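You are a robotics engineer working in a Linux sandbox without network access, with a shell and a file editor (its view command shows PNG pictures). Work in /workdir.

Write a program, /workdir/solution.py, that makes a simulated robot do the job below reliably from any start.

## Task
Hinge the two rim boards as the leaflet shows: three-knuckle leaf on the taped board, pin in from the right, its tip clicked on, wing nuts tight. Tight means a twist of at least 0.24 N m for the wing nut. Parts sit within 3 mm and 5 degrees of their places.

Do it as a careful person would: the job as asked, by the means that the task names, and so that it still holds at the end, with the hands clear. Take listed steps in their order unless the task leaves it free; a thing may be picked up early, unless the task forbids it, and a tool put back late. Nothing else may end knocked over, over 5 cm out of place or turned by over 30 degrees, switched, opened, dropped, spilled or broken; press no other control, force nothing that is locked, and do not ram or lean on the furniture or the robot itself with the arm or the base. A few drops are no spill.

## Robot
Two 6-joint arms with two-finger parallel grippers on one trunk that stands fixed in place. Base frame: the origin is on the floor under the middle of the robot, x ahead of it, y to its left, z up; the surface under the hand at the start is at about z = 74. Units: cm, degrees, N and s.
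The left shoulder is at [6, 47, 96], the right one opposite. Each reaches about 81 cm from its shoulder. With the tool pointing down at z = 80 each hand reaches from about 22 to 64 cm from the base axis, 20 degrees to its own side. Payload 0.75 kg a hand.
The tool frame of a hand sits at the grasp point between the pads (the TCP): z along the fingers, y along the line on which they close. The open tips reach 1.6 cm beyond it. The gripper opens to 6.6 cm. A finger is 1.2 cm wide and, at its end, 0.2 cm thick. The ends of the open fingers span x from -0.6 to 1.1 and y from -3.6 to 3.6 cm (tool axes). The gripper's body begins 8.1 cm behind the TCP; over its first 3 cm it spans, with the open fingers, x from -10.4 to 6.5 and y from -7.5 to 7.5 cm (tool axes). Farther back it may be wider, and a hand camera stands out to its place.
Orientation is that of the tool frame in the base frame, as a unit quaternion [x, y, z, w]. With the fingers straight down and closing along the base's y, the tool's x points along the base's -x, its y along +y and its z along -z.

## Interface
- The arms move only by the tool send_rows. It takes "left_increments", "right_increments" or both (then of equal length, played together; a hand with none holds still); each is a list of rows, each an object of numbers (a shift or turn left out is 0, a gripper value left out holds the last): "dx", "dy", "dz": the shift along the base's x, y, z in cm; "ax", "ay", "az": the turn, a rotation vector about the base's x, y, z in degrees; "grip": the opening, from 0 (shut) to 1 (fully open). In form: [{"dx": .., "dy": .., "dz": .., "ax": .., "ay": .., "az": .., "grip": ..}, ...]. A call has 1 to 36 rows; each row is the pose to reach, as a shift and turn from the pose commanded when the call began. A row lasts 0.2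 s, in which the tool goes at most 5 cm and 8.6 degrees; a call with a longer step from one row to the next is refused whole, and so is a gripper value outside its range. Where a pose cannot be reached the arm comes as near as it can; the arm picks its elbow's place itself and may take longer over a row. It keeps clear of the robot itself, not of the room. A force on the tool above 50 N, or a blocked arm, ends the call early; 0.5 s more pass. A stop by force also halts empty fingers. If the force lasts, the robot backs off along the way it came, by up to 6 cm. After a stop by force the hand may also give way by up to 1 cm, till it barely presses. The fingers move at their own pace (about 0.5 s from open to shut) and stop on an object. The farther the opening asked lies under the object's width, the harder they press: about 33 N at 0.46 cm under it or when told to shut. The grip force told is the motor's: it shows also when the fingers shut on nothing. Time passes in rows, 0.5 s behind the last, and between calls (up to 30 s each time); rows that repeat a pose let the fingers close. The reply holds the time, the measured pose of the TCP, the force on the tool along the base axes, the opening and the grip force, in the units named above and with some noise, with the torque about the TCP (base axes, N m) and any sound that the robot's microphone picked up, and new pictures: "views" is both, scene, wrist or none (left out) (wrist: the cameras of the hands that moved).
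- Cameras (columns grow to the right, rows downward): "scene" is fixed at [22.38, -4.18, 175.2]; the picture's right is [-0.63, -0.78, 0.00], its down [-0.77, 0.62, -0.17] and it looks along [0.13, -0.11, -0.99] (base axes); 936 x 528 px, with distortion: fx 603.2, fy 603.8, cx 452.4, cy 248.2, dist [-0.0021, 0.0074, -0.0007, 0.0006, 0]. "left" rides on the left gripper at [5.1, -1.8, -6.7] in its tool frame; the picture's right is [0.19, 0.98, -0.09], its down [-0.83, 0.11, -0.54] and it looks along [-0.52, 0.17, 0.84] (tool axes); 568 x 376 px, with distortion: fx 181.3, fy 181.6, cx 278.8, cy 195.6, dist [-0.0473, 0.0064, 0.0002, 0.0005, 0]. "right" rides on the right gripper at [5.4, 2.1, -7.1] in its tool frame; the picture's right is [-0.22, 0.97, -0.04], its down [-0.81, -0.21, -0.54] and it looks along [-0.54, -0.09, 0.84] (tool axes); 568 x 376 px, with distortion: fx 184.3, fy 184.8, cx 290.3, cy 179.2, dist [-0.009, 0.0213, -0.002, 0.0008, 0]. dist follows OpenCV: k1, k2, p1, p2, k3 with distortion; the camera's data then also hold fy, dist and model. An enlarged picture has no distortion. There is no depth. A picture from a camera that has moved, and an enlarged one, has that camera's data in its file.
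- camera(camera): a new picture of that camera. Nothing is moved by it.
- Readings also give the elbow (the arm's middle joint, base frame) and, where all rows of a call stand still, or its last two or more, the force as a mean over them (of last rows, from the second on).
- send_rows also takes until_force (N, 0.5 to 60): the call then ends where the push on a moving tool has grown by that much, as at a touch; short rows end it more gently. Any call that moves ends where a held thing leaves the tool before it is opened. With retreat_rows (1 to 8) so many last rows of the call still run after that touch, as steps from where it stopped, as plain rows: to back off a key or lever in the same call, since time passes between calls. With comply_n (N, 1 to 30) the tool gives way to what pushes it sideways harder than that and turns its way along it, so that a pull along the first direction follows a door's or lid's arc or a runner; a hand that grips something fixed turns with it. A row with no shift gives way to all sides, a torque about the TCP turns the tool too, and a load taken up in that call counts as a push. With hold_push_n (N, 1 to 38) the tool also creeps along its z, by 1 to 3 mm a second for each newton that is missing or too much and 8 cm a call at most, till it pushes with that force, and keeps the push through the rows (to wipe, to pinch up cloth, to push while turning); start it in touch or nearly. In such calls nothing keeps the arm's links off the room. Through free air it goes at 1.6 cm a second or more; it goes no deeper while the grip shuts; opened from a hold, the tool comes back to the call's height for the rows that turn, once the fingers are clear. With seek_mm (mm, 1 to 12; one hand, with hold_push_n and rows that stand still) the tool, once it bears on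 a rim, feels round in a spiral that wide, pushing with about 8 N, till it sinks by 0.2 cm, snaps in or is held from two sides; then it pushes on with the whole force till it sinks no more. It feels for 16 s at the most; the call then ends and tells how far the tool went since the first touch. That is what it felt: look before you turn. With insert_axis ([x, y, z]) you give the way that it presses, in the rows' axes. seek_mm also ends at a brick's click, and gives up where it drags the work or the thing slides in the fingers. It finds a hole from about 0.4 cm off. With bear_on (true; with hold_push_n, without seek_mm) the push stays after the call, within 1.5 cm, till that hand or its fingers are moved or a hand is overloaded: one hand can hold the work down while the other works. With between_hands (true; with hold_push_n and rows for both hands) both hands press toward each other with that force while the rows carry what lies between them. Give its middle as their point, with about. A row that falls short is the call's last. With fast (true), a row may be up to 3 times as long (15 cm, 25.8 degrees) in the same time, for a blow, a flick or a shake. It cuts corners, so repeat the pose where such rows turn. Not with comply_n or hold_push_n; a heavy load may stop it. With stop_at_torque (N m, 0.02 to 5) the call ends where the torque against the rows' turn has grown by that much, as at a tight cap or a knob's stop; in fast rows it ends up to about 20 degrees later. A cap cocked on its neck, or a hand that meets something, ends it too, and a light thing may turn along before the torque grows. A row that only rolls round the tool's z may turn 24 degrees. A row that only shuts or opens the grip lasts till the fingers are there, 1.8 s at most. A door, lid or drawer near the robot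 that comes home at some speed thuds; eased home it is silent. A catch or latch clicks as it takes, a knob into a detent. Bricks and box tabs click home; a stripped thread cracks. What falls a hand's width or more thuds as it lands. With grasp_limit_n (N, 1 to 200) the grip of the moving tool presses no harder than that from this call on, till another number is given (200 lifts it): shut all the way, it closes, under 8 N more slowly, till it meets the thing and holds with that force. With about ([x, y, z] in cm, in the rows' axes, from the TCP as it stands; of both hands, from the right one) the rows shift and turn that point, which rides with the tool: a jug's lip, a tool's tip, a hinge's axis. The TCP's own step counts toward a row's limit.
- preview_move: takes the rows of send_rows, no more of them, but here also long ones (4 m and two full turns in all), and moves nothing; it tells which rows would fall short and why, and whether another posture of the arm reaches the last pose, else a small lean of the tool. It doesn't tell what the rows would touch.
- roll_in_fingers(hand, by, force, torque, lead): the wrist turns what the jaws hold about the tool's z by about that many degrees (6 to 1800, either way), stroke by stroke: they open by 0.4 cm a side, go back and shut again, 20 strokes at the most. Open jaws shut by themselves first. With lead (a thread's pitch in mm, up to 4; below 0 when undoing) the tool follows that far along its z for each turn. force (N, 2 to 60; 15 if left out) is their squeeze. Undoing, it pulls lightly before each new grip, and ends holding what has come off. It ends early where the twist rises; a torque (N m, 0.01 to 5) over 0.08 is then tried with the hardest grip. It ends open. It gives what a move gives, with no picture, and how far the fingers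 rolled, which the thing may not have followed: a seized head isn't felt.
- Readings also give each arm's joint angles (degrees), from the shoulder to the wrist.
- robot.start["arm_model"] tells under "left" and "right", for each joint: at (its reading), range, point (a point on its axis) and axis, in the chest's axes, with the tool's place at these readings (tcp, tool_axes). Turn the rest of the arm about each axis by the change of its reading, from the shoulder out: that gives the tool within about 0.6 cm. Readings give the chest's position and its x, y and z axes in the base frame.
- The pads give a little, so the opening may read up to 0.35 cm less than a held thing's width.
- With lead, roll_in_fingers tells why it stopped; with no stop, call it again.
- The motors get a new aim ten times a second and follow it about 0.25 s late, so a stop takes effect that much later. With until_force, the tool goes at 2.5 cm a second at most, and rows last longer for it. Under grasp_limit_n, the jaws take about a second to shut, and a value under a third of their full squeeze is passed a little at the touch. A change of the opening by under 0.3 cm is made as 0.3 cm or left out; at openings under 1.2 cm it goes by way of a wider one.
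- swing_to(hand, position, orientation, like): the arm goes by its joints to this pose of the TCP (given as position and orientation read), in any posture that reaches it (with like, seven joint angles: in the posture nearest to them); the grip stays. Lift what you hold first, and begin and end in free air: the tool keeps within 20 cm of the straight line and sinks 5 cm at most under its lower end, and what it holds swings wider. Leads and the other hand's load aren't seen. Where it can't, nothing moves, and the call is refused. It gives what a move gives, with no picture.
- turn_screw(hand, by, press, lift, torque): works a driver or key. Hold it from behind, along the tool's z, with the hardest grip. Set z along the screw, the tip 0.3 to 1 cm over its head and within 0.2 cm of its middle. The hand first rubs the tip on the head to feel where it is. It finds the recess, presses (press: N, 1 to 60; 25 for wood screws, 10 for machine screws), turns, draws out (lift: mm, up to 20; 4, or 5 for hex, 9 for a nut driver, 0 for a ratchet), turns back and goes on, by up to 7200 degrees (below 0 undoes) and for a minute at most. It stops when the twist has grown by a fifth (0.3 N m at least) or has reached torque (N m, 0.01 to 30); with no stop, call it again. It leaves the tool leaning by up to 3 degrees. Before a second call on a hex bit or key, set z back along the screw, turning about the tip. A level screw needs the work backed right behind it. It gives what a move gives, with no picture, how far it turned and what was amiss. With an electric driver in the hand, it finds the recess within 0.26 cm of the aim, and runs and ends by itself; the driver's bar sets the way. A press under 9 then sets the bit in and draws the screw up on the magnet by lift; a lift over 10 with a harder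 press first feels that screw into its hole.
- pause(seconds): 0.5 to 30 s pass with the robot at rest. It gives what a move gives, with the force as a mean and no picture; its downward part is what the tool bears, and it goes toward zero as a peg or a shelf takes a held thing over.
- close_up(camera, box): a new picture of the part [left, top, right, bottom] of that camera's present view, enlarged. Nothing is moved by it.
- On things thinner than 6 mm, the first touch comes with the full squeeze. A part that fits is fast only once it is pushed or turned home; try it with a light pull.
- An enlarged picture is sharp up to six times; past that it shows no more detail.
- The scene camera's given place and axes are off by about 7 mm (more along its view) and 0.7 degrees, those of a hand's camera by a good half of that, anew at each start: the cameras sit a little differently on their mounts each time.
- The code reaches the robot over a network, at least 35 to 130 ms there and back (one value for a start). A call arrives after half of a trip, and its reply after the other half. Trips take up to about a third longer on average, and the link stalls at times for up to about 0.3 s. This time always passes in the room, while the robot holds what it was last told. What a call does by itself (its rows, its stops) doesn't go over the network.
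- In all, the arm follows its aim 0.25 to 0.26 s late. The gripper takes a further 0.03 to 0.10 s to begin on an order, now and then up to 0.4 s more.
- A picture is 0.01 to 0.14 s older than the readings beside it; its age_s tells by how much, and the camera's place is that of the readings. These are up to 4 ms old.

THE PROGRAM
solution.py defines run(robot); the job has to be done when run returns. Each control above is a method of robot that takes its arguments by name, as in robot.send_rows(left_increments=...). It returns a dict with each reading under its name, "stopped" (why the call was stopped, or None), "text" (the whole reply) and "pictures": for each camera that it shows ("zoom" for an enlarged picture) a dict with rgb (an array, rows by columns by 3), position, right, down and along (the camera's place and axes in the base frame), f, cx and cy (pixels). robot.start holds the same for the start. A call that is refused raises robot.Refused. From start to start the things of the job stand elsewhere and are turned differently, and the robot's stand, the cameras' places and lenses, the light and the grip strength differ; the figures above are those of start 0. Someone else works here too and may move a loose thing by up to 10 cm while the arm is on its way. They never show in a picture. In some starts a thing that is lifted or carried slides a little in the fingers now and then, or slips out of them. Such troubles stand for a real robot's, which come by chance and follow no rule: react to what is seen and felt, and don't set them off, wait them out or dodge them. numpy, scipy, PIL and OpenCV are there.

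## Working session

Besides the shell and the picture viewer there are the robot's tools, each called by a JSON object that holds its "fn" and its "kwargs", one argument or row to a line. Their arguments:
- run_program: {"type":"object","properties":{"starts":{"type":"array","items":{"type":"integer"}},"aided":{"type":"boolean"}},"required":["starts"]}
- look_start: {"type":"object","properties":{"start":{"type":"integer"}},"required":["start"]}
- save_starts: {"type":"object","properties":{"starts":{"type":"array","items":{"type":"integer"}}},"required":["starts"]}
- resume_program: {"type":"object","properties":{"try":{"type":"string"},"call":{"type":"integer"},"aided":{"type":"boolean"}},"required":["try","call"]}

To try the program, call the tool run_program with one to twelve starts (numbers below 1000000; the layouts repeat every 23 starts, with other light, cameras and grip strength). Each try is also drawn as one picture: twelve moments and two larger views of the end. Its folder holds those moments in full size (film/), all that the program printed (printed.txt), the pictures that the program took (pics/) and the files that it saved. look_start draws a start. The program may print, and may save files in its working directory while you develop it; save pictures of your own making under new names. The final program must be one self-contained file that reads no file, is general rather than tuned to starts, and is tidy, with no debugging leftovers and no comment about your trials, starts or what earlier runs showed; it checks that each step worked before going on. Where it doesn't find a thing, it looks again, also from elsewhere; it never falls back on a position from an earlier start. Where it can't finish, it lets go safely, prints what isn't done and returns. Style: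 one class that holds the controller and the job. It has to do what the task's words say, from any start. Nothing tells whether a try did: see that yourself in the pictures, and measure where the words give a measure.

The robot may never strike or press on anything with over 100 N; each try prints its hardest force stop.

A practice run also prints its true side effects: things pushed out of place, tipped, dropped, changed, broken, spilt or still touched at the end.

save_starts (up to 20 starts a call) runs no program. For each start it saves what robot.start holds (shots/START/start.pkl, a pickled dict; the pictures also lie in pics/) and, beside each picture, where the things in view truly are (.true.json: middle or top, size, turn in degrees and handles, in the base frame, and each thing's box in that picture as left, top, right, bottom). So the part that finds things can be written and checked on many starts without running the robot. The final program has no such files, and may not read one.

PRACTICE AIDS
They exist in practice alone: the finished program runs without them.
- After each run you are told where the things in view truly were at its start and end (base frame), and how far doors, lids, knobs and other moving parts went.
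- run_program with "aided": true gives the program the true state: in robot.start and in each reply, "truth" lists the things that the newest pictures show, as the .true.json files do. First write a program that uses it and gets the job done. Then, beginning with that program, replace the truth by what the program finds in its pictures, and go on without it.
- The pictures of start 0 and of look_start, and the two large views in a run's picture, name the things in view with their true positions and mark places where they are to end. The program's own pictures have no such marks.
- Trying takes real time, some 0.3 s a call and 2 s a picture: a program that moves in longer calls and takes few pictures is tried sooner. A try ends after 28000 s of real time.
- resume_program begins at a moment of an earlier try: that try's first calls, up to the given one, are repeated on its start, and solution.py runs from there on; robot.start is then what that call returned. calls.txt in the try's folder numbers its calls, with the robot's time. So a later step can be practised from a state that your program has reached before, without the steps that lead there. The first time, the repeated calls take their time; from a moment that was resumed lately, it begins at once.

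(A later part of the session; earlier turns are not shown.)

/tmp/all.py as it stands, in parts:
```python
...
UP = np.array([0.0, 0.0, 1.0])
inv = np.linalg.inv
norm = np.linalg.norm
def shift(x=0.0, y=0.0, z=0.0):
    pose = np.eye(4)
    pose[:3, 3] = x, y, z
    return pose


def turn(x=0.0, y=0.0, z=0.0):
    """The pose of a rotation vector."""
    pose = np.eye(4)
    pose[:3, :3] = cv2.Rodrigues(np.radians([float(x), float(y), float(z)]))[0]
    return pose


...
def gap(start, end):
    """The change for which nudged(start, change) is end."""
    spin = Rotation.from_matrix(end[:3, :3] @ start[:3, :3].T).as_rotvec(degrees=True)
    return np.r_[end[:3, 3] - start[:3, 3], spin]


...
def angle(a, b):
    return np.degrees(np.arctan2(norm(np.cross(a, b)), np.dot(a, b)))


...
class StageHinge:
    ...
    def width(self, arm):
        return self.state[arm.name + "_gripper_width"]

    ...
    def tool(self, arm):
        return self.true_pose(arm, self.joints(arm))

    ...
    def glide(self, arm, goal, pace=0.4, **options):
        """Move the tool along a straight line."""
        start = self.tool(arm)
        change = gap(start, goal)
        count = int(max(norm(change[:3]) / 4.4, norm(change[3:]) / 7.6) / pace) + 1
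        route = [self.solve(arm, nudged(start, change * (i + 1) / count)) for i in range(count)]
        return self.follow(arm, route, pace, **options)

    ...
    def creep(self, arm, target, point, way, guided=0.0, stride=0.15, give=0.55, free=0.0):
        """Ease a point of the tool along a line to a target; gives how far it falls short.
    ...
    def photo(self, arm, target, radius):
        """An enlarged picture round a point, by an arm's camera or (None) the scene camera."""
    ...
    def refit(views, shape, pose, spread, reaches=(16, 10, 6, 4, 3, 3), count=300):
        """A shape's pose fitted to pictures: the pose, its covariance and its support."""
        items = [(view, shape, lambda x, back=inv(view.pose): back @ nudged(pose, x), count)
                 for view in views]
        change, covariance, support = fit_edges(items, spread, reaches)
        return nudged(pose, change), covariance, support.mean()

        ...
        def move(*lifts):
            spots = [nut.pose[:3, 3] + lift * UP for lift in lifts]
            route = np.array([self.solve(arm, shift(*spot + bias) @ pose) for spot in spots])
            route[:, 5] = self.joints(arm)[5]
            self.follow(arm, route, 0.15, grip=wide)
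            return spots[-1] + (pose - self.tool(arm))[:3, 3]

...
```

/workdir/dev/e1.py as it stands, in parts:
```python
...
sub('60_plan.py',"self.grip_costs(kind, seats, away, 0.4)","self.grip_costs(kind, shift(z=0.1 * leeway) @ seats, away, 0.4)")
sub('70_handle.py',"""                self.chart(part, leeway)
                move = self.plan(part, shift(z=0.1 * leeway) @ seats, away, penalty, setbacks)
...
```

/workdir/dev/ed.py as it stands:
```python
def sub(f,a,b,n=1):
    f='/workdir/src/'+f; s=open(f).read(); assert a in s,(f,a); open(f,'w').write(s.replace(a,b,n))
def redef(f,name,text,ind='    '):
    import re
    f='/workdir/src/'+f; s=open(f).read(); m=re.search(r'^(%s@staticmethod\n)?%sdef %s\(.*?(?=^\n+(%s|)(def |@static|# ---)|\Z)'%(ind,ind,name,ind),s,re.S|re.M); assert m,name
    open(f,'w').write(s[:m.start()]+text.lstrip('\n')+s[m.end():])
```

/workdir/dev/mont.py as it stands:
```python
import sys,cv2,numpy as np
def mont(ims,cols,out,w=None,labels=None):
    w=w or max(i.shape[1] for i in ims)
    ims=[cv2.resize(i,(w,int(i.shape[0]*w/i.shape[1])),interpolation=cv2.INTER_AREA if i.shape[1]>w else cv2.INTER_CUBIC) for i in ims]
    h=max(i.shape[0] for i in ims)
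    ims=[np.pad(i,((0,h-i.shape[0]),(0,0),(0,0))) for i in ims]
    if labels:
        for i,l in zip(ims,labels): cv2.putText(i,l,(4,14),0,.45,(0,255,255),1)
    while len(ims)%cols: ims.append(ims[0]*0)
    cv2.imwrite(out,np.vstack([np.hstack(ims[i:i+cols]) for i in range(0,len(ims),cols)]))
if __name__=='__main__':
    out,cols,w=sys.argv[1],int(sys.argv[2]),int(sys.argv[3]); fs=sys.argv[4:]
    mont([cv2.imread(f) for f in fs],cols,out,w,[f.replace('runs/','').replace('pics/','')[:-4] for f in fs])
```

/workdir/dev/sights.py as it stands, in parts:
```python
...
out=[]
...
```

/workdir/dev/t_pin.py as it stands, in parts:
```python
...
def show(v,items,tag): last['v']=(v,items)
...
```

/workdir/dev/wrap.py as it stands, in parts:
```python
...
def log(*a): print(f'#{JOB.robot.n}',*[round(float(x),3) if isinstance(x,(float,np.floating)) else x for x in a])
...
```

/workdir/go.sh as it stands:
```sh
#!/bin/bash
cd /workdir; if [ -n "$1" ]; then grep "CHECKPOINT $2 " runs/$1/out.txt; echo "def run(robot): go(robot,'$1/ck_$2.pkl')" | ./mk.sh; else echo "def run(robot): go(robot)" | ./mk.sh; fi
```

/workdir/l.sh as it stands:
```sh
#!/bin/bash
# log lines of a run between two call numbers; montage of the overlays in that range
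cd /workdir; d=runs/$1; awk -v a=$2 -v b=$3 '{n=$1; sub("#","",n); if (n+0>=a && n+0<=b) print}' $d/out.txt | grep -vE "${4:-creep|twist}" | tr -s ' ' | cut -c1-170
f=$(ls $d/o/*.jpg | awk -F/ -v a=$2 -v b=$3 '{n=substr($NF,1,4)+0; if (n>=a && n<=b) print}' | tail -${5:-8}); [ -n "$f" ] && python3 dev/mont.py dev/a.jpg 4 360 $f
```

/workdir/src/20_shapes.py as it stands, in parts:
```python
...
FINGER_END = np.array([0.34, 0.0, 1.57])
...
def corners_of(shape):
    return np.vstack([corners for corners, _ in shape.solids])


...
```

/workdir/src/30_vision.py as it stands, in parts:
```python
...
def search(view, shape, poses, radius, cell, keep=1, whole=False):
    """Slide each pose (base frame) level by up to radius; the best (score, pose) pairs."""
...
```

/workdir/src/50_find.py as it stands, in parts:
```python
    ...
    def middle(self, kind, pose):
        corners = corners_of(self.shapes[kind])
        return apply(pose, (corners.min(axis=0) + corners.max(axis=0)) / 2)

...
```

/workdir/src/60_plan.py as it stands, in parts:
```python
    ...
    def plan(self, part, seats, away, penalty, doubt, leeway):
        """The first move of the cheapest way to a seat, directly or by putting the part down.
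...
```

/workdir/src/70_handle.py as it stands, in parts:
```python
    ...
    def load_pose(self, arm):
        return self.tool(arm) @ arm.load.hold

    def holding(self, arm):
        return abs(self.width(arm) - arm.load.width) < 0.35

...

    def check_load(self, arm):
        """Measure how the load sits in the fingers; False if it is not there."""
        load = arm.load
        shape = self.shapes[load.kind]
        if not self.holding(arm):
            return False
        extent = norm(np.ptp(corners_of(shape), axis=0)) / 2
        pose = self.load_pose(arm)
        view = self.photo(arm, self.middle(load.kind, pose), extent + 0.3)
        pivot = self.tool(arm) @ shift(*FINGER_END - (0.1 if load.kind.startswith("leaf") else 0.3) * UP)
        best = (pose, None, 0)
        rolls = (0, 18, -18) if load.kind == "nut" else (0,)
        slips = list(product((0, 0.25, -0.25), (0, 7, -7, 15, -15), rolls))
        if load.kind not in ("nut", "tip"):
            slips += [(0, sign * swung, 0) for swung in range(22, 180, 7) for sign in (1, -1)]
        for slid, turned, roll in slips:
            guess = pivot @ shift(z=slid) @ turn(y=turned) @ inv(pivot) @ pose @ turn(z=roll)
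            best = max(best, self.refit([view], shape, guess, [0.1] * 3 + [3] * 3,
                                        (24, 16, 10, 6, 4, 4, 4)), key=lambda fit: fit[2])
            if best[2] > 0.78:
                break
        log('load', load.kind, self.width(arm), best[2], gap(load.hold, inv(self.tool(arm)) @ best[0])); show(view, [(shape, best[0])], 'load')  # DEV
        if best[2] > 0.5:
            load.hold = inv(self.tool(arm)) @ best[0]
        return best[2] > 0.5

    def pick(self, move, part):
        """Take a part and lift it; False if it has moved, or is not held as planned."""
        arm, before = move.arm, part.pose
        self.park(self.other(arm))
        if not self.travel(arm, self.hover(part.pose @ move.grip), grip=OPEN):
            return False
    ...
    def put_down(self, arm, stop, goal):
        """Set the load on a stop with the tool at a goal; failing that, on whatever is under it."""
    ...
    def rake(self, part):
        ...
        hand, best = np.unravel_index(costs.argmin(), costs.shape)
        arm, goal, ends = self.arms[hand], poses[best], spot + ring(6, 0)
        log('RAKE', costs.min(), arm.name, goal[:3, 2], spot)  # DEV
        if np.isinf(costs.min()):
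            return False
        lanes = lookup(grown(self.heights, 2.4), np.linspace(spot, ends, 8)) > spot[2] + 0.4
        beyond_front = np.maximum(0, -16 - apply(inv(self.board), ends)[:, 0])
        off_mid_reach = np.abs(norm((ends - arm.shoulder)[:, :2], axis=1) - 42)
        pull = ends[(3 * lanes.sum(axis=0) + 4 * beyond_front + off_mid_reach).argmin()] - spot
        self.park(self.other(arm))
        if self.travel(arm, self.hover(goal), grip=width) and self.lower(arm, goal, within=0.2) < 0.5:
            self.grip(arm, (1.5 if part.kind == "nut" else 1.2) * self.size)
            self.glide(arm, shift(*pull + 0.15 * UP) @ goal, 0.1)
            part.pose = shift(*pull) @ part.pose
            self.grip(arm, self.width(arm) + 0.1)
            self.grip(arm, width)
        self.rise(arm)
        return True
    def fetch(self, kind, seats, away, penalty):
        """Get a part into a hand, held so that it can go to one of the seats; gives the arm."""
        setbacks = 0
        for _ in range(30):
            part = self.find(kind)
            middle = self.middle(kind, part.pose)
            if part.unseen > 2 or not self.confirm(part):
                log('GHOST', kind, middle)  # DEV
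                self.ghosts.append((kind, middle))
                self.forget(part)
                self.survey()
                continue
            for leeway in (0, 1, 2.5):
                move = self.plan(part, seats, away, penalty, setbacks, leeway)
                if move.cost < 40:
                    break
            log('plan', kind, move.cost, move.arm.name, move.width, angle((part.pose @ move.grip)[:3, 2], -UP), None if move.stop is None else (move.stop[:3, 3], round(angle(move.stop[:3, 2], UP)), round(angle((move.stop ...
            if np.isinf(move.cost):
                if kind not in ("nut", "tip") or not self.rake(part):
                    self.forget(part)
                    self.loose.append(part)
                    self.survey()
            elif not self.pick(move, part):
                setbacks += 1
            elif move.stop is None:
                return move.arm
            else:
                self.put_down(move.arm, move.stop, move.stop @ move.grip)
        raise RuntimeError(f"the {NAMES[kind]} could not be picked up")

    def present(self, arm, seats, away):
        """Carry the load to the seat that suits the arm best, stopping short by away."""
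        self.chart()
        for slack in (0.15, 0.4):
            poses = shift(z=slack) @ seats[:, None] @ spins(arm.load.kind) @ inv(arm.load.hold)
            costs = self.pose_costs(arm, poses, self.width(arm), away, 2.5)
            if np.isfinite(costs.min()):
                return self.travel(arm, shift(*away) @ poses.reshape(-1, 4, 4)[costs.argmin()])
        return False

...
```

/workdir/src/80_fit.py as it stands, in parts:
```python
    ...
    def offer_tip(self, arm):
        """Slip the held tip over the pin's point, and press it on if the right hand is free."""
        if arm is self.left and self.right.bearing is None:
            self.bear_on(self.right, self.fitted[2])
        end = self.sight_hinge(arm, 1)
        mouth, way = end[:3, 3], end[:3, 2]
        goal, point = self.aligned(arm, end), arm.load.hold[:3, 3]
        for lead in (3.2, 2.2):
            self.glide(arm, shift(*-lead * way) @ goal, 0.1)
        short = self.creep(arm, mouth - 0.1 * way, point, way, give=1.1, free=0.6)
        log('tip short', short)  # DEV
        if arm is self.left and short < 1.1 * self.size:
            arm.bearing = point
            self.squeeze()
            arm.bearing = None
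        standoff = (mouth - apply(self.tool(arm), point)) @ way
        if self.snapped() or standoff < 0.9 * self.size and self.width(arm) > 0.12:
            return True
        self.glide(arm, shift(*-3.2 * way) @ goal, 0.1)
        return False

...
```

View /workdir/dev/a.jpg

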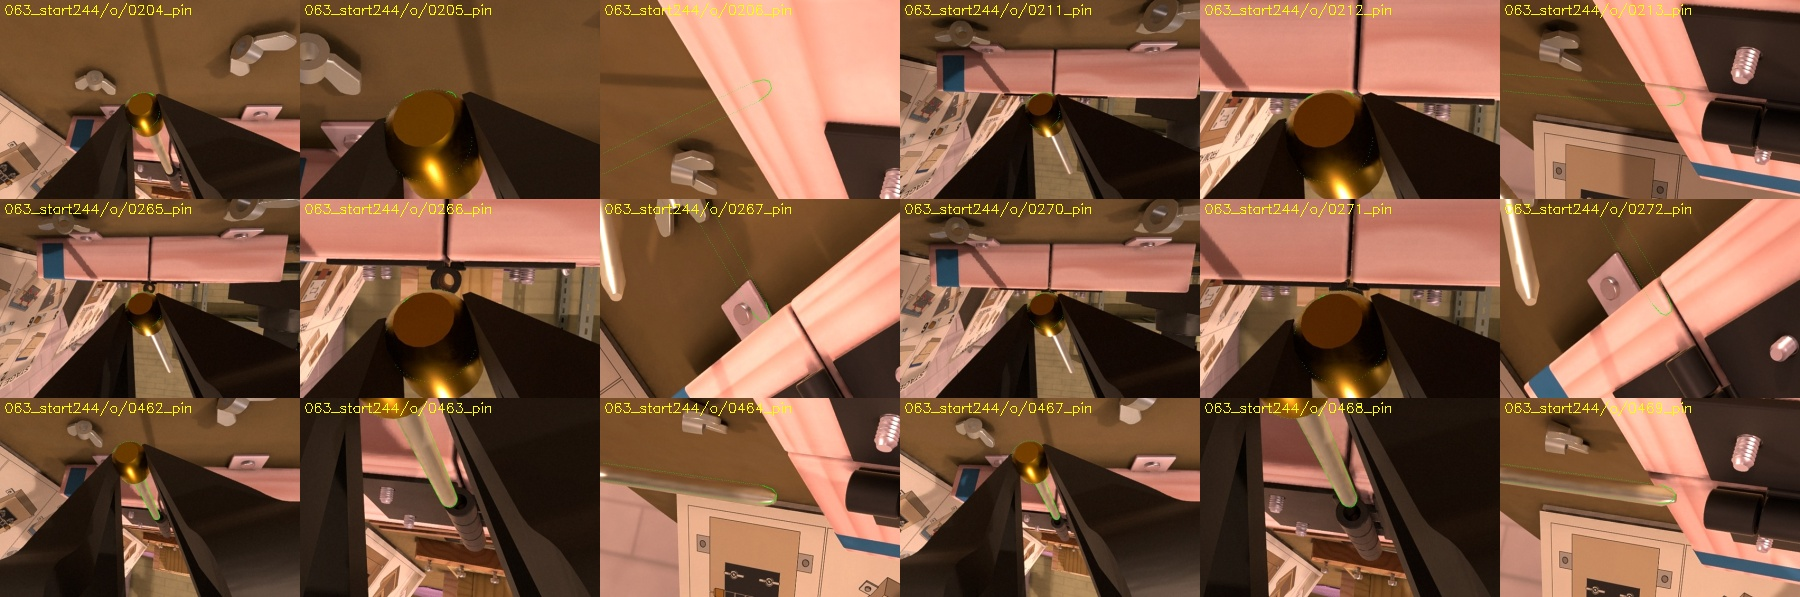

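```bash
cd /workdir && ./l.sh 063_start244 180 204 "creep|twist" 8 | cut -c1-150; grep -H "load pin" runs/06[023]*/out.txt | sed 's/runs.//; s/.out.txt//' | tr -d '[]' | awk '{a=$9*$9+$10*$10; if (a>9 || $5<0.7) print}' | tr -s ' '; python3 - <<'E'
import re
s=open('src/30_vision.py').read()
for n in ('outline','fit_edges'):
    m=re.search(r'^def %s\(.*?(?=^\n+(def |# ---)|\Z)'%n,s,re.S|re.M); print(m[0])
s=open('src/40_base.py').read()
for n in ('refit',):
    m=re.search(r'^    def %s\(.*?(?=^\n+    (def |# ---)|\Z)'%n,s,re.S|re.M); print(m[0])
E
```

```text
#182 locate leaf2 [ 0.01 -0.03 -0.51 0.26 -0.17 0.29] 0.912
#182 CHECKPOINT s2 t 385.5 real 740
#185 sight pin 0.871 [-0.15 0.08 -0.31 -1.14 -0.22 -1.87] h 1.152 [-1. -0. -0.06] 1.0
#185 plan pin 1.888 right 1.526 24.686 None
#187 sight pin 0.973 [-0.02 0.16 0.26 3.2 0.52 0.51] h 1.409 [-1. 0. 0.] 1.0
#193 at grip [-0.07 -0.17 0.05 -0.25 -0.06 -0.04]
#196 load pin 1.4 0.966 [-0. -0.01 -0. 0.6 -0.22 0.65]
#198 load pin 1.4 0.836 [ 0.54 -0.03 0.54 -0.57 36.29 -0.5 ]
#200 locate leaf3 [ 0.09 0.06 0.01 -0.29 -0.23 0.13] 0.81
#203 locate board [-0.05 0.1 -0.01 0.3 -0.45 0.25] 0.909
060_start206:#489 load pin 1.36 0.692 -0.1 -0.01 0.15 -0.06 -0.68 -0.03
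062_start232:#193 load pin 1.44 0.783 -0.11 -0.02 0.12 -0.15 -4.31 -0.52
062_start233:#248 load pin 1.27 0.695 -0.12 -0.01 -0.12 -0.8 -8.06 -2.08
062_start233:#250 load pin 1.27 0.816 0.04 -0.02 0.05 0.59 4.8 1.35
063_start244:#198 load pin 1.4 0.836 0.54 -0.03 0.54 -0.57 36.29 -0.5 
def outline(view, shape, pose, count=300, whole=False):
    """Visible edge points (shape's frame) and their normals in the picture.

    pose is that of the shape in the camera's frame; so are those of view.blockers.
    With whole, points that lie behind these or outside the picture are kept.
    """
    eye = inv(pose)[:3, 3]
    lines = list(shape.marks)
    for corners, planes in shape.solids:
        ahead = -planes[np.argmax(planes[:, :3] @ eye + planes[:, 3]), :3]
        rays = corners - eye
        flat = rays @ np.linalg.svd(ahead[None])[2][1:].T / (rays @ ahead)[:, None]
        order = cv2.convexHull(np.float32(flat - flat.mean(axis=0)), returnPoints=False)[:, 0]
        lines.append(corners[np.r_[order, order[0]]])
    starts = np.vstack([line[:-1] for line in lines])
    steps = np.vstack([np.diff(line, axis=0) for line in lines])
    weights = 1 + 4 * (starts[:, 2] + steps[:, 2] / 2 > shape.point)
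    run = np.r_[0, np.cumsum(weights * norm(steps, axis=1))]
    places = np.interp((np.arange(count) + 0.5) / count * run[-1], run, np.arange(len(run)))
    which = places.astype(int)
    points = starts[which] + (places - which)[:, None] * steps[which]
    seen = apply(pose, points)
    pixels = project(view, seen)
    along = project(view, apply(pose, points + 0.01 * steps[which])) - pixels
    normals = along[:, ::-1] * (1, -1) / (norm(along, axis=1)[:, None] + 1e-12)
    keep = (seen[:, 2] > 1) & ~hidden(points, eye, shape.solids, -0.01)
    if whole:
        return points[keep], normals[keep]
    keep &= ((pixels > 4) & (pixels < np.array(view.rgb.shape[1::-1]) - 5)).all(axis=1)
    for other, place, margin in view.blockers:
        back = inv(place)
        keep &= ~hidden(apply(back, seen), back[:3, 3], other.solids, margin)
    return points[keep], normals[keep]

def fit_edges(items, spread, reaches=(16, 10, 6, 4, 3, 3)):
    """Fit parameters so that outlines lie on edges.

    items are (view, shape, place, count), where place(parameters) is the shape's pose in
    the camera's frame; spread is how far each parameter is expected to lie from zero.
    Gives the parameters, their covariance and each item's share of outline on an edge.
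    """
    spread = np.array(spread, float)
    unit = np.eye(len(spread))
    x = np.zeros(len(spread))
    normal, support = unit, []
    for reach in reaches:
        slopes, offsets, strengths, owners = [], [], [], []
        for index, (view, shape, place, count) in enumerate(items):
            points, normals = outline(view, shape, place(x * spread), count)
            if len(points) < 3:
                continue
            pixels = project(view, apply(place(x * spread), points))
            varied = [project(view, apply(place((x + 1e-3 * e) * spread), points)) for e in unit]
            slopes.append(((np.array(varied) - pixels) * normals).sum(axis=2).T / 1e-3)
            offset, strength = edges_across(view, pixels, normals, int(reach) + 3)
            offsets.append(offset)
            strengths.append(strength)
            owners.append(np.full(len(points), index))
        if not slopes:
            return x, np.diag(spread ** 2), np.zeros(len(items))
        slopes, offsets, strengths = np.vstack(slopes), np.vstack(offsets), np.vstack(strengths)
        owners, rows, step = np.concatenate(owners), np.arange(len(slopes)), 0 * x
        for width in reach * np.array([0.7, 0.5, 0.4, 0.33]):
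            votes = strengths / (1 + ((offsets - (slopes @ step)[:, None]) / width) ** 2) ** 2
            best = votes.argmax(axis=1)
            weights = votes[rows, best] / (1 + 0.5 * reach) ** 2
            normal = slopes.T @ (weights[:, None] * slopes) + unit
            step = np.linalg.solve(normal, slopes.T @ (weights * offsets[rows, best]) - x)
        x = x + step
        near = np.abs(offsets - (slopes @ step)[:, None]) < 0.6 * reach
        hits = (strengths * near).max(axis=1)
        support = [hits[owners == i].sum() / max((owners == i).sum(), 0.15 * item[3])
                   for i, item in enumerate(items)]
    return x * spread, inv(normal) * np.outer(spread, spread), np.array(support)

    def refit(views, shape, pose, spread, reaches=(16, 10, 6, 4, 3, 3), count=300):
        """A shape's pose fitted to pictures: the pose, its covariance and its support."""
        items = [(view, shape, lambda x, back=inv(view.pose): back @ nudged(pose, x), count)
                 for view in views]
        change, covariance, support = fit_edges(items, spread, reaches)
        return nudged(pose, change), covariance, support.mean()
```

```bash
cd /workdir && python3 - <<'E'
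import sys; sys.path.insert(0,'dev')
from ed import *
redef('70_handle.py','check_load','''
    def check_load(self, arm):
        """Measure how the load sits in the fingers; False if it is not there.

        A wide swing must fit clearly better, the more so if the pin's head would hide its shaft.
        """
        load = arm.load
        shape = self.shapes[load.kind]
        if not self.holding(arm):
            return False
        extent = norm(np.ptp(corners_of(shape), axis=0)) / 2
        pose = self.load_pose(arm)
        view = self.photo(arm, self.middle(load.kind, pose), extent + 0.3)
        pivot = self.tool(arm) @ shift(*FINGER_END - (0.1 if load.kind.startswith("leaf") else 0.3) * UP)
        rolls = (0, 18, -18) if load.kind == "nut" else (0,)
        fits, slips = [], list(product((0, 0.25, -0.25), (0, 7, -7, 15, -15), rolls))
        if load.kind not in ("nut", "tip"):
            slips += [(0, sign * swung, 0) for swung in range(22, 180, 7) for sign in (1, -1)]
        for slid, turned, roll in slips:
            guess = pivot @ shift(z=slid) @ turn(y=turned) @ inv(pivot) @ pose @ turn(z=roll)
            seen, _, support = self.refit([view], shape, guess, [0.1] * 3 + [3] * 3, (24, 16, 10, 6, 4, 4, 4))
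            end_on = angle(seen[:3, 2], (seen - view.pose)[:3, 3]) < 12
            fits.append((support - (abs(turned) > 15) * (0.15 + 0.25 * end_on), support, seen))
            if fits[-1][0] > 0.78:
                break
        _, support, seen = max(fits, key=lambda fit: fit[0])
        log('load', load.kind, self.width(arm), support, gap(load.hold, inv(self.tool(arm)) @ seen)); show(view, [(shape, seen)], 'load')  # DEV
        if support > 0.5:
            load.hold = inv(self.tool(arm)) @ seen
        return support > 0.5
''')
sub('70_handle.py','move = self.plan(part, seats, away, penalty, setbacks, leeway)','move = self.plan(part, seats, away, penalty, min(setbacks ** 2, 25), leeway)')
sub('70_handle.py','''                self.put_down(move.arm, move.stop, move.stop @ move.grip)
''','''                self.put_down(move.arm, move.stop, move.stop @ move.grip)
                setbacks //= 2
''')
E
./l.sh 063_start242 385 700 "creep|twist|squeeze|sight" 30 | cut -c1-130
```

```text
#385 SURVEY [('nut', 0.84, 41.0, -25.0), ('nut', 0.84, 56.0, -14.0), ('nut', 0.83, 60.0, -30.0), ('nut', 0.8, 49.0, -17.0), ('tip'
#387 plan tip 10.251 left 1.493 38.039 (array([42.4 , 11.7 , 75.45]), 100, 40)
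#398 at grip [-0.02 -0.04 0.05 -0.15 -0.09 -0.06]
#401 load tip 1.42 0.961 [-0.03 -0.07 -0.01 2.07 -1.91 2.36]
#413 at drop [ 0.1 -0.19 -0. -2.06 -0.16 -2.91]
#418 plan tip 3.931 left 1.493 27.441 None
#422 plan tip 4.346 left 1.493 31.457 None
#434 at grip [-0.08 -0.02 -0.01 0.01 -0.31 -0.18]
#437 load tip 1.39 0.932 [ 0.03 -0. -0.02 -0.18 1.38 -0.63]
#439 load tip 1.39 0.884 [ 0.01 -0. -0.01 0.05 0.34 -0.05]
#439 bear right 0.528 [0.92 0. 1.17] [0.98 0. 0.19]
#441 locate tip [ 0. 0.04 -0.03 1.1 -0.58 0.82] 0.984
#474 locate leaf3 [ 0.11 0.04 0.02 0.18 -0.08 -0.97] 0.902
#496 tip short 2.652
#497 OFFER FAILED tip
#499 load tip 1.39 0.867 [ 0.03 -0.02 -0.03 0.33 0.9 0.27]
#501 locate leaf3 [ 0.12 0.05 -0.02 0.28 -0.09 -0.96] 0.929
#524 tip short 2.67
#525 OFFER FAILED tip
#527 load tip 1.39 0.931 [ 0.02 -0.01 -0.02 0.1 0.76 0.11]
#529 locate leaf3 [ 0.1 0.04 0.01 0.22 -0.09 -0.88] 0.929
#551 tip short 2.751
#552 OFFER FAILED tip
#554 load tip 1.39 0.918 [-0.01 0. 0.01 0.07 -0.09 0.08]
#556 locate leaf3 [ 0.11 0.05 0.02 0.18 -0.09 -0.79] 0.867
#578 tip short 2.709
#579 OFFER FAILED tip
#579 UNLOAD tip 1.38
#586 at drop [ 0.01 0.16 0.15 0.16 -0.1 -0.03]
#595 plan tip 3.907 left 1.493 27.72 None
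#603 at grip [-0.07 0.09 0.01 -0.09 0.12 -0.02]
#606 load tip 1.38 0.866 [ 0.04 -0.01 0.02 0.78 2.12 1.75]
#608 load tip 1.38 0.941 [-0.02 0.04 0.03 -1.28 -0.52 -2.13]
#608 bear right 0.528 [0.92 0. 1.17] [0.98 0. 0.19]
#610 locate tip [ 0.03 0.09 -0.05 -0.34 0.4 -0.64] 0.907
#640 locate leaf3 [ 0.06 -0.01 0.03 0.08 -0.04 -0.21] 0.534
#684 tip short 0.946
 #689 ['heard: snap']
```

```bash
cd /workdir && awk '{n=$1; sub("#","",n); if (n+0>=474 && n+0<=496) print}' runs/063_start242/out.txt | grep creep | tr -s ' ' | awk 'NR%3==1' | cut -c1-70; awk '$1>=474 && $1<=497 && $1%3==0 || $1>=641 && $1<=660 && $1%6==0' runs/063_start242/lags.txt | python3 -c "
import sys,numpy as np
np.set_printoptions(precision=1,suppress=True,linewidth=200)
for l in sys.stdin:
    a=np.array(l.split(),float); print(int(a[0]),a[8:14],a[8:14]-a[2:8],a[14:17])"; ls runs/063_start242/film; ls runs/063_start242/o | awk '{n=substr($1,1,4)+0; if (n>=473 && n<=501 || n>=639&&n<=640) print "runs/063_start242/o/"$1}' | xargs python3 dev/mont.py dev/a.jpg 4 400
```

```text
#476 creep 2.669 [-0.24 0.04 0.23] 0.0 0.562
#479 creep 2.688 [-0.27 0.04 0.25] 0.09 1.633
#482 creep 2.676 [ 0.02 -0. 0.16] 0.3 1.749
#485 creep 2.656 [ 0.08 -0.01 0.12] 0.464 0.379
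#488 creep 2.657 [ 0.06 -0.01 0.14] 0.668 0.392
#491 creep 2.645 [ 0.06 -0.01 0.15] 0.758 0.469
#494 creep 2.659 [ 0.03 -0. 0.15] 0.968 0.551
477 [-37.4  52.6  66.1 -33.9  25.3  98.8] [ 0.8  0.9 -0.2 -0.1  0.   0.2] [ 7.8 -0.5  4. ]
480 [-37.6  52.3  66.6 -33.5  24.9  98.1] [ 1.   1.7 -0.7 -0.5  0.2  0.8] [14.4 -5.9  0.3]
483 [-37.8  52.   66.7 -32.2  25.4  97. ] [0.9 1.8 0.1 0.4 0.3 0.2] [ 3.3  3.2 -1.6]
486 [-37.8  52.3  65.7 -30.4  26.6  95.7] [1.  0.6 0.6 0.6 0.5 0.1] [-11.6  14.4   3.5]
489 [-37.9  52.4  65.2 -28.8  27.2  95. ] [ 1.   0.4  1.  -0.1 -0.4  0.6] [-2.6  7.9  3.2]
492 [-37.9  52.7  64.5 -27.6  27.9  93.6] [ 1.1  0.4  1.   0.4 -0.2  0.1] [-9.9 12.8  2. ]
495 [-37.9  52.8  64.2 -27.3  28.4  93.6] [ 1.2  0.7  1.  -0.  -0.1  0.6] [-11.6  14.8   2.7]
642 [-37.9  52.1  66.5 -33.3  25.7  98. ] [ 0.2  0.3  1.1 -0.4 -0.5  0.6] [-11.4   7.9   2.6]
648 [-38.1  52.7  65.1 -32.2  26.4  96.6] [ 0.2  0.5  0.7 -0.3 -0.1  0.5] [-10.4   8.8   2.4]
654 [-38.5  53.2  64.3 -31.2  26.4  95.2] [ 0.2  0.4  0.9 -0.3 -0.4  0.5] [-10.9   8.3   2.3]
660 [-38.8  53.2  64.  -30.4  26.7  94.3] [ 0.3  0.5  1.1 -0.4 -0.5  0.6] [-10.6   8.8   2.4]
00_0s.png
01_60s.png
02_134s.png
03_286s.png
04_447s.png
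05_690s.png
06_1072s.png
07_1322s.png
08_1636s.png
09_2016s.png
10_2485s.png
11_2970s.png
```

View /workdir/dev/a.jpg

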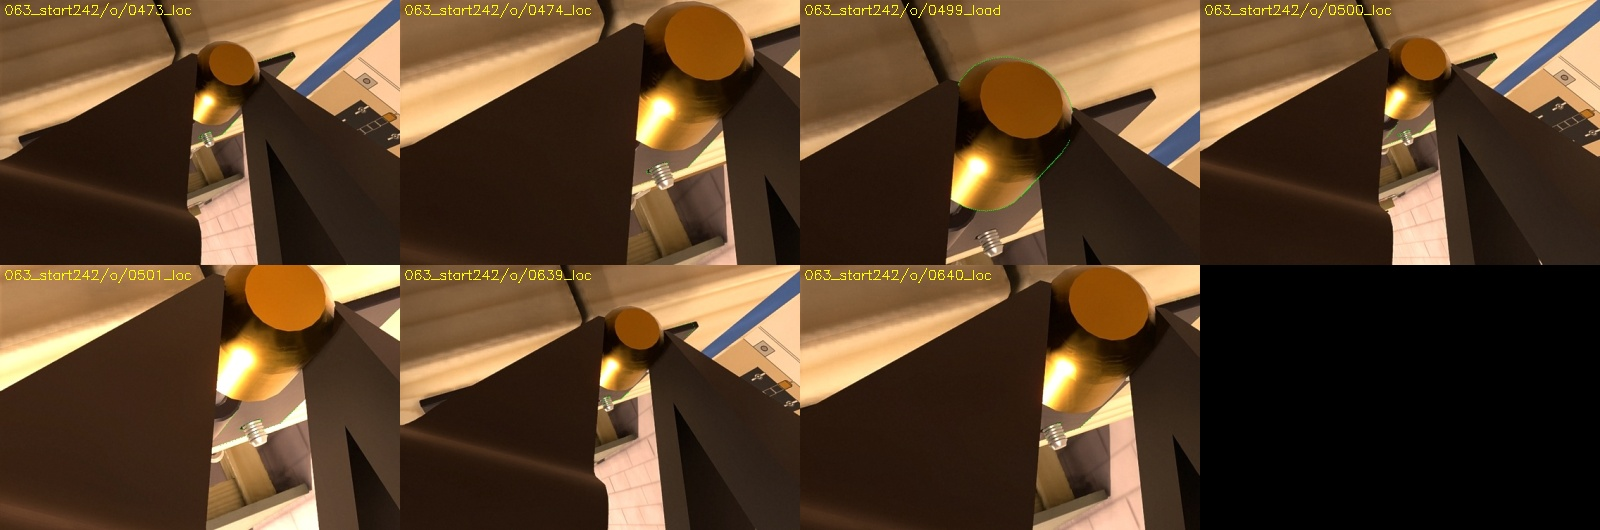

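```bash
cd /workdir && python3 - <<'E'
import glob,re
for d in sorted(glob.glob('runs/06[023]*')):
    L=open(d+'/out.txt').read().split('\n'); o=[]
    for i,l in enumerate(L):
        if 'tip short' in l:
            j=i-1
            while 'creep' in L[j]: j-=1
            v=re.findall(r'-?\d+\.\d*',L[j+1]); o.append(f"{float(v[0]):.1f} z{v[3]} ->{float(l.split()[-1]):.2f}")
    print(d[-3:],' | '.join(o))
E
sed -n 1,24p src/20_shapes.py
```

```text
203 2.1 z0.1 ->0.03
205 2.2 z0.13 ->0.31
206 2.4 z0.33 ->2.37 | 2.4 z0.21 ->2.37 | 2.4 z0.22 ->2.35 | 2.2 z-0.05 ->-0.04
220 2.2 z0.14 ->0.66
222 2.1 z0.05 ->-0.07
223 2.2 z0.09 ->0.68
230 2.2 z-0.05 ->-0.07
231 2.2 z0.03 ->0.86
232 2.2 z0.09 ->0.01
233 0.2 z0.01 ->0.04
234 2.1 z0.04 ->0.04
235 2.2 z0.05 ->0.10
236 2.0 z0.03 ->-0.02
237 2.1 z0.11 ->1.58 | 2.1 z0.13 ->1.73 | 2.3 z0.03 ->0.02
238 0.0 z-0. ->-0.04
239 2.2 z0. ->0.24
245 2.1 z0.06 ->0.69
251 2.5 z0.16 ->0.89
240 2.1 z-0.06 ->0.03
241 2.1 z0.11 ->0.94
242 2.7 z0.23 ->2.65 | 2.7 z0.24 ->2.67 | 2.8 z0.34 ->2.75 | 2.7 z0.28 ->2.71 | 2.2 z0. ->0.95
243 2.2 z0.14 ->0.62
244 2.7 z0.2 ->2.68 | 2.2 z0.09 ->0.03
246 2.2 z0.09 ->1.43 | 2.2 z0.09 ->0.83
247 2.2 z0.15 ->-0.14
248 2.1 z0.02 ->0.04
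249 2.3 z0.1 ->0.20
250 0.0 z-0.02 ->0.03
252 2.1 z0.19 ->0.33
258 2.2 z0.02 ->-0.03

# ---------------------------------------------------------------- shapes
# Dimensions are those of a kit of size 1; the size of the kit at hand is measured.
# Board frame: origin on the top at the middle of the seam, x towards the tape, z up.

BOARD = np.array([10.9, 6.95, 3.7])
STUD_X, STUD_Y, STUD_HEIGHT = 3.38, 2.87, 0.95
PLATE = 0.27
AXIS_HEIGHT = 0.87
HINGE_END = 4.35
PIN_LENGTH = 10.0
CAP_LENGTH, CAP_RADIUS = 1.78, 0.735
NUT_SPAN, PITCH = 3.2, 0.1
OPEN = 6.6
TRUNK_FRONT, TRUNK_TOP = 19.5, 83.5  # the low part of the robot that lies between its arms
FORK_WIDE, FORK_SNUG, FORK_PLAY = 1.9, 1.3, 32  # openings round a nut's hub, and the free turn
FINGER_END = np.array([0.34, 0.0, 1.57])
NAMES = {"leaf3": "three-knuckle leaf", "leaf2": "two-knuckle leaf", "pin": "pin",
         "tip": "pin tip", "nut": "wing nut"}
# Each kind of part, how many there are, and the least score at which one counts as seen.
KIT = {"leaf3": (1, 0.4), "leaf2": (1, 0.4), "pin": (1, 0.55), "nut": (4, 0.45), "tip": (1, 0.55)}
ALIKE = {"leaf3": "leaf2", "leaf2": "leaf3", "tip": "pin"}  # what else may be taken for a part
MOST_LAG = 6.9  # degrees by which a joint may trail its command without counting as blocked
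REGRIP = 4.0  # what a put-down costs in a plan
```

```bash
cd /workdir && python3 - <<'E'
import sys; sys.path.insert(0,'dev')
from ed import *
sub('80_fit.py','''        for lead in (3.2, 2.2):
            self.glide(arm, shift(*-lead * way) @ goal, 0.1)
        short = self.creep(arm, mouth - 0.1 * way, point, way, give=1.1, free=0.6)
''','''        for lead, lift in ((3.2, 0.5), (2.45, 0.35), (2.15, 0.05)):  # over the board's edge
            self.glide(arm, shift(*lift * UP - lead * way) @ goal, 0.1)
        short = self.creep(arm, mouth - 0.1 * way, point, way, give=1.1, free=0.55)
''')
sub('70_handle.py','for slack in (0.15, 0.4):','for slack in (0, 0.15, 0.4)[arm.load.kind != "tip":]:')
E
cat part.sh; ./part.sh 063_start242 s3 4; ./l.sh 063_start240 1072 1135 "creep|twist|squeeze" 12 | cut -c1-130
```

```text
#!/bin/bash
# resume build limited to the first N agenda steps
cd /workdir; ./go.sh $1 $2; sed -i "s/^def run(robot): go(robot,\(.*\))$/def run(robot):\n    _a=StageHinge.agenda; StageHinge.agenda=lambda s:_a(s)[:$3]; go(robot,\1)/" solution.py
#345 CHECKPOINT s3 t 620.9 real 931
#1074 locate nut [-0.09 0.04 0.04 -0.4 0.82 0.49] 0.956
#1074 tight at 0.355 0.603
#1074 CHECKPOINT s7 t 2023.4 real 1901
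#1076 sight nut 0.987 [-0.06 0.03 0.07 0.71 -0.76 0.01] h 0.764 [-1. 0. 0.02] 1.0
#1076 plan nut inf left 3.476 41.027 None
#1076 RAKE 1.187 right [ 0.06 0.16 -0.98] [38.89 -4.51 73.97]
#1087 sight nut 0.977 [ 0.04 0. 0.11 0.85 1.05 -0.19] h 0.818 [-1. 0.02 0.01] 1.0
#1087 plan nut inf left 3.476 40.68 None
#1087 RAKE 1.014 right [ 0.06 0.16 -0.98] [38.94 -4.52 73.99]
#1097 sight nut 0.979 [ 0.01 -0.02 0.1 -1.5 1.19 -0.06] h 0.828 [-1. -0. -0.02] 1.0
#1097 plan nut inf left 3.476 38.834 None
#1097 RAKE 1.378 right [ 0.03 0.08 -1. ] [38.94 -4.55 73.99]
#1107 sight nut 0.974 [-0.02 0.02 0.03 0.96 -1.93 0.1 ] h 0.763 [-1. -0.01 0.02] 1.0
#1107 plan nut inf left 3.476 40.961 None
#1107 RAKE 1.157 right [ 0.03 0.08 -1. ] [38.91 -4.54 73.97]
#1117 sight nut 0.958 [ 0.03 -0. 0.07 -0.72 0.83 -0.1 ] h 0.786 [-1. -0. -0.] 1.0
#1117 plan nut inf left 3.476 39.87 None
#1117 RAKE 1.081 right [ 0.09 0.24 -0.97] [38.94 -4.55 73.98]
 #1124 ['stopped in row 3 (right hand): the held thing left the tool; the commanded pose is now the measured one']
#1131 sight nut 0.973 [ 2.03 2.67 -0.02 19.85 -6.89 -103.47] h 0.699 [-0.95 0.31 0.01] 1.0
#1131 plan nut 8.324 right 3.476 10.763 (array([39.11, 2.18, 78.09]), 10, 70)
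#1133 sight nut 0.811 [ -0. 0.06 -0.06 4. -11.08 0.26] h 0.633 [-0.96 0.3 0.02] 1.0
```

```bash
cd /workdir && python3 - <<'E'
import sys; sys.path.insert(0,'dev')
from ed import *
sub('70_handle.py','''        pull = ends[(3 * lanes.sum(axis=0) + 4 * beyond_front + off_mid_reach).argmin()] - spot
''','''        along_pads = np.abs((ends - spot) @ np.cross(goal[:3, 1], UP)) * self.random.uniform(0, 2)
        pull = ends[(3 * lanes.sum(axis=0) + 4 * beyond_front + off_mid_reach + along_pads).argmin()] - spot
''')
E
./part.sh 063_start242 s3 4; ./l.sh 063_start242 750 770 "twist" 1 | cut -c1-200 | tail -12;  ./l.sh 063_start250 405 425 "twist" 1 | cut -c1-200 | tail -12
```

```text
#345 CHECKPOINT s3 t 620.9 real 931
#755 creep sink 0.271 [0.06 0.09] 0.0 [0.04 0.44 0.06]
#756 creep sink 0.193 [0.11 0.14] 0.0 [0.06 0.43 1.11]
#757 creep sink 0.184 [0.11 0.14] 0.0 [0.06 0.74 0.78]
#758 creep sink 0.196 [0.11 0.13] 0.0 [-0.05 0.82 0.93]
#759 creep sink 0.187 [0.12 0.13] 0.0 [-0.05 0.8 1.37]
#760 creep sink 0.184 [0.1 0.13] 0.0 [-0.09 0.99 1.34]
#761 creep sink 0.185 [0.1 0.12] 0.0 [-0.07 1.19 1.23]
#762 creep sink 0.185 [0.1 0.1] 0.0 [-0.05 1.57 0.71]
#763 creep sink 0.186 [0.09 0.09] 0.0 [-0.04 1.62 0.96]
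 #764 ['stopped in row 1 (right hand): the force on the tool passed its limit at 50 N (the readings are from after the stop); the commanded pose is now the measured one']
#764 nut on [-0.09 -0.1 0.2 ] [11.9, 10.1, 5.4]
#767 nut pull 16.0 [-0.17 0.01 0.15] 0.046 [-4.5, -3.4, -11.2]
#410 creep 0.123 [-0.11 0.01 0.12] 0.142 0.275
#411 creep 0.105 [-0.12 0.01 0.16] 0.25 0.244
#412 creep 0.113 [-0.18 0.02 0.3 ] 0.375 0.401
#413 creep 0.114 [-0.18 0.02 0.34] 0.508 0.291
#414 creep 0.106 [-0.21 0.02 0.4 ] 0.642 0.288
#415 creep 0.108 [-0.22 0.02 0.43] 0.768 0.178
#416 creep 0.109 [-0.22 0.02 0.46] 0.896 0.152
#417 creep 0.1 [-0.22 0.02 0.49] 1.015 0.138
#418 creep 0.112 [-0.24 0.02 0.53] 1.135 0.048
#419 creep 0.113 [-0.24 0.02 0.55] 1.267 -0.088
 #420 ['stopped in row 1 (right hand): the force on the tool passed its limit at 50 N (the readings are from after the stop); the commanded pose is now the measured one']
#420 pin short 0.161
```

{"fn": "resume_program", "kwargs": {
  "try": "063_start242",
  "call": 345
}}

```text
start 242: the program ran to its end; ended at 934 s after 191 calls; force stops 0; side effects: none; picture: runs/064_start242/film.png
truly, at the start (base frame, cm): three-knuckle stage hinge leaf middle [55.6, 16.9, 77.2], turned -131.0 degrees; two-knuckle stage hinge leaf middle [67.2, 16.4, 77.2], turned 83.0 degrees; ball-head pin middle [37.4, -13.0, 76.2], turned -6.0 degrees; pin tip middle [46.0, 7.1, 75.6], turned -65.0 degrees; wing nut middle [49.1, -16.9, 75.4], turned -118.0 degrees; wing nut middle [41.7, -24.3, 75.4], turned -6.0 degrees; wing nut middle [56.0, -14.1, 75.4], turned 40.0 degrees; wing nut middle [60.1, -30.0, 75.4], turned -174.0 degrees; pin rest middle [37.6, -13.6, 75.7], turned -148.0 degrees; cross screwdriver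 middle [57.6, 26.1, 76.2], turned -11.0 degrees
truly, at the end (base frame, cm): three-knuckle stage hinge leaf middle [57.6, -5.3, 79.3], turned -100.0 degrees; two-knuckle stage hinge leaf middle [53.2, -4.6, 79.3], turned -99.0 degrees; ball-head pin middle [55.3, -5.2, 79.4], turned 170.0 degrees; pin tip middle [56.3, 0.6, 79.4], turned -119.0 degrees; wing nut middle [49.1, -16.9, 75.4], turned -118.0 degrees; wing nut middle [41.7, -24.3, 75.4], turned -6.0 degrees; wing nut middle [56.0, -14.1, 75.4], turned 40.0 degrees; wing nut middle [60.1, -30.0, 75.4], turned -174.0 degrees; wedge middle [48.5, 43.4, 75.6], turned 21.0 degrees; cross-head screw middle [54.1, 35.8, 76.7], turned -114.0 degrees; cross-head screw middle [57.3, 34.4, 76.7], turned -114.0 degrees; screw block middle [58.9, 33.7, 75.7], turned -114.0 degrees; pin rest middle [37.6, -13.6, 75.7], turned -148.0 degrees; cross-head screw middle [60.5, 33.0, 76.7], turned -114.0 degrees; cross screwdriver middle [57.6, 26.1, 76.2], turned -11.0 degrees; cross-head screw middle [63.7, 31.6, 76.7], turned -114.0 degrees
```

```bash
cd /workdir && ./l.sh 064_start242 430 560 "creep|twist|squeeze|sight" 1 | cut -c1-130; grep -A6 "locate leaf3" runs/064_start242/out.txt | tr -s ' ' | cut -c1-80; python3 - <<'E'
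import glob,re
# leaf offers: what the last lines before each verdict look like
for d in sorted(glob.glob('runs/06[23]*')):
    L=open(d+'/out.txt').read().split('\n')
    for i,l in enumerate(L):
        if 'OFFER FAILED leaf' in l:
            j=i-1
            while 'creep sink' not in L[j]: j-=1
            print(d[-3:],l.split()[-1],*[re.sub(r'\s+',' ',x) for x in (L[j],L[i-2],L[i-1])],sep=' | ')
E
```

```text
#431 load tip 1.38 0.952 [ 0.05 -0.01 -0. 0.04 0.42 -0.36]
#433 load tip 1.38 0.954 [-0.05 0.02 0.08 0.73 1.17 1.14]
#433 bear right 0.528 [0.92 0. 1.17] [0.98 0. 0.19]
#435 locate tip [ 0.03 0.05 -0.03 0.39 0.42 0.4 ] 0.987
#468 locate leaf3 [ 0.05 -0.02 0.02 0.07 -0.06 -0.09] 0.705
#517 tip short 0.654
 #519 ['heard: snap']
#534 CHECKPOINT s4 t 923.0 real 294
#536 END 4 t 933.5 real 299
#468 locate leaf3 [ 0.05 -0.02 0.02 0.07 -0.06 -0.09] 0.705
#471 creep 2.175 [ 0.01 -0. 0.01] 0.0 0.225
#472 creep 2.077 [-0. 0. 0.02] 0.0 0.218
#473 creep 1.964 [ 0.01 -0. 0.08] 0.0 0.235
#474 creep 1.941 [-0.04 0.01 -0.05] 0.0 0.253
#475 creep 1.906 [-0.01 0. 0.05] 0.0 0.306
#476 creep 1.809 [-0.05 0.01 0.07] 0.0 0.444
231 | leaf3 | #132 creep sink -0.168 [-0.16 0.11] 0.572 [0.13 0.31 0.1 ] | #141 creep -0.215 [-0.05 0.08 0. ] 0.0 -0.098 | #142 load leaf3 1.71 0.874 [ -0.22 0. -0.02 1.17 -15.85 1.04]
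235 | leaf3 | #200 creep sink 0.136 [ 0.04 -0.04] 0.94 [-0.01 1.45 0.63] | #206 creep 0.874 [-0.05 0.15 0. ] 0.67 0.68 | #207 load leaf3 1.63 0.964 [ 0. -0. -0. -0.03 0.27 0.04]
236 | leaf2 | #427 creep sink -0.148 [-0.16 -0.1 ] 0.611 [-0.1 0.36 -0.45] | #430 creep 0.027 [-0.24 -0.11 0. ] 0.0 0.33 | #431 load leaf2 1.19 0.879 [ 0.01 -0.09 -0.03 4.45 0.08 0.51]
238 | leaf2 | #185 creep sink -0.028 [-0.04 0.05] 0.583 [-0.04 0.26 0.36] | #191 creep -0.032 [-0.27 0.03 0. ] 0.0 -0.052 | #192 load leaf2 5.12 0.918 [-0.08 -0. -0.11 0.3 -6.59 0.47]
251 | leaf3 | #169 creep sink -0.306 [ 0.07 -0.07] 0.037 [-0.04 0.87 0.93] | #173 creep 0.512 [0.02 0.03 0. ] 0.6 0.367 | #174 load leaf3 1.55 0.931 [-0.05 0. 0.01 0.07 -3.05 0.33]
242 | leaf2 | #219 creep sink -0.327 [-0.04 0.06] 0.0 [0.12 0.78 1.05] | #223 creep 0.17 [-0.04 0.08 0. ] 0.6 0.727 | #224 load leaf2 5.27 0.849 [-0.04 0.01 -0.07 0.56 -3.66 0.39]
243 | leaf3 | #142 creep sink -0.086 [-0.04 0.02] 0.621 [0.1 0.44 0.45] | #147 creep 0.65 [-0.13 0.11 0. ] 0.635 -0.173 | #148 load leaf3 1.55 0.931 [-0.02 -0. -0.01 0.12 -0.68 0.05]
243 | leaf2 | #211 creep sink 0.07 [ 0.04 -0. ] 0.841 [-0.07 1.97 0.03] | #215 creep 0.483 [ 0. -0.05 0. ] 0.564 1.514 | #216 load leaf2 4.86 0.857 [-0.02 0.01 0.01 0.02 0.18 0.06]
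243 | leaf2 | #232 creep sink -0.022 [-0.11 0.04] 0.562 [-0.06 0.5 -0.29] | #237 creep 0.379 [-0.17 0.14 0. ] 0.675 -0.203 | #238 load leaf2 4.86 0.864 [-0.02 -0.01 -0.02 0.19 -1.73 0.03]
246 | leaf2 | #302 creep sink -0.07 [-0.13 -0.11] 0.634 [-0.07 0.19 0.39] | #308 creep -0.165 [-0.24 -0.05 0. ] 0.0 0.081 | #309 load leaf2 5.58 0.877 [-0. 0.04 -0.13 -0.62 -8.54 -0.75]
248 | leaf3 | #169 creep sink -0.308 [ 0.01 -0.1 ] 0.0 [-0.06 0.21 0.34] | #174 creep 0.014 [ 0.1 -0.1 0. ] 0.0 0.216 | #175 load leaf3 1.58 0.902 [ -0.33 -0.03 -0.04 0.84 -15.44 -0.49]
250 | leaf3 | #184 creep sink -0.143 [-0.01 0.08] 0.577 [-0.14 2.28 0.58] | #188 creep 0.639 [-0.09 -0.03 0. ] 0.593 1.724 | #189 load leaf3 1.54 0.987 [-0.01 0. -0.02 -0.01 0.21 0.1 ]
```

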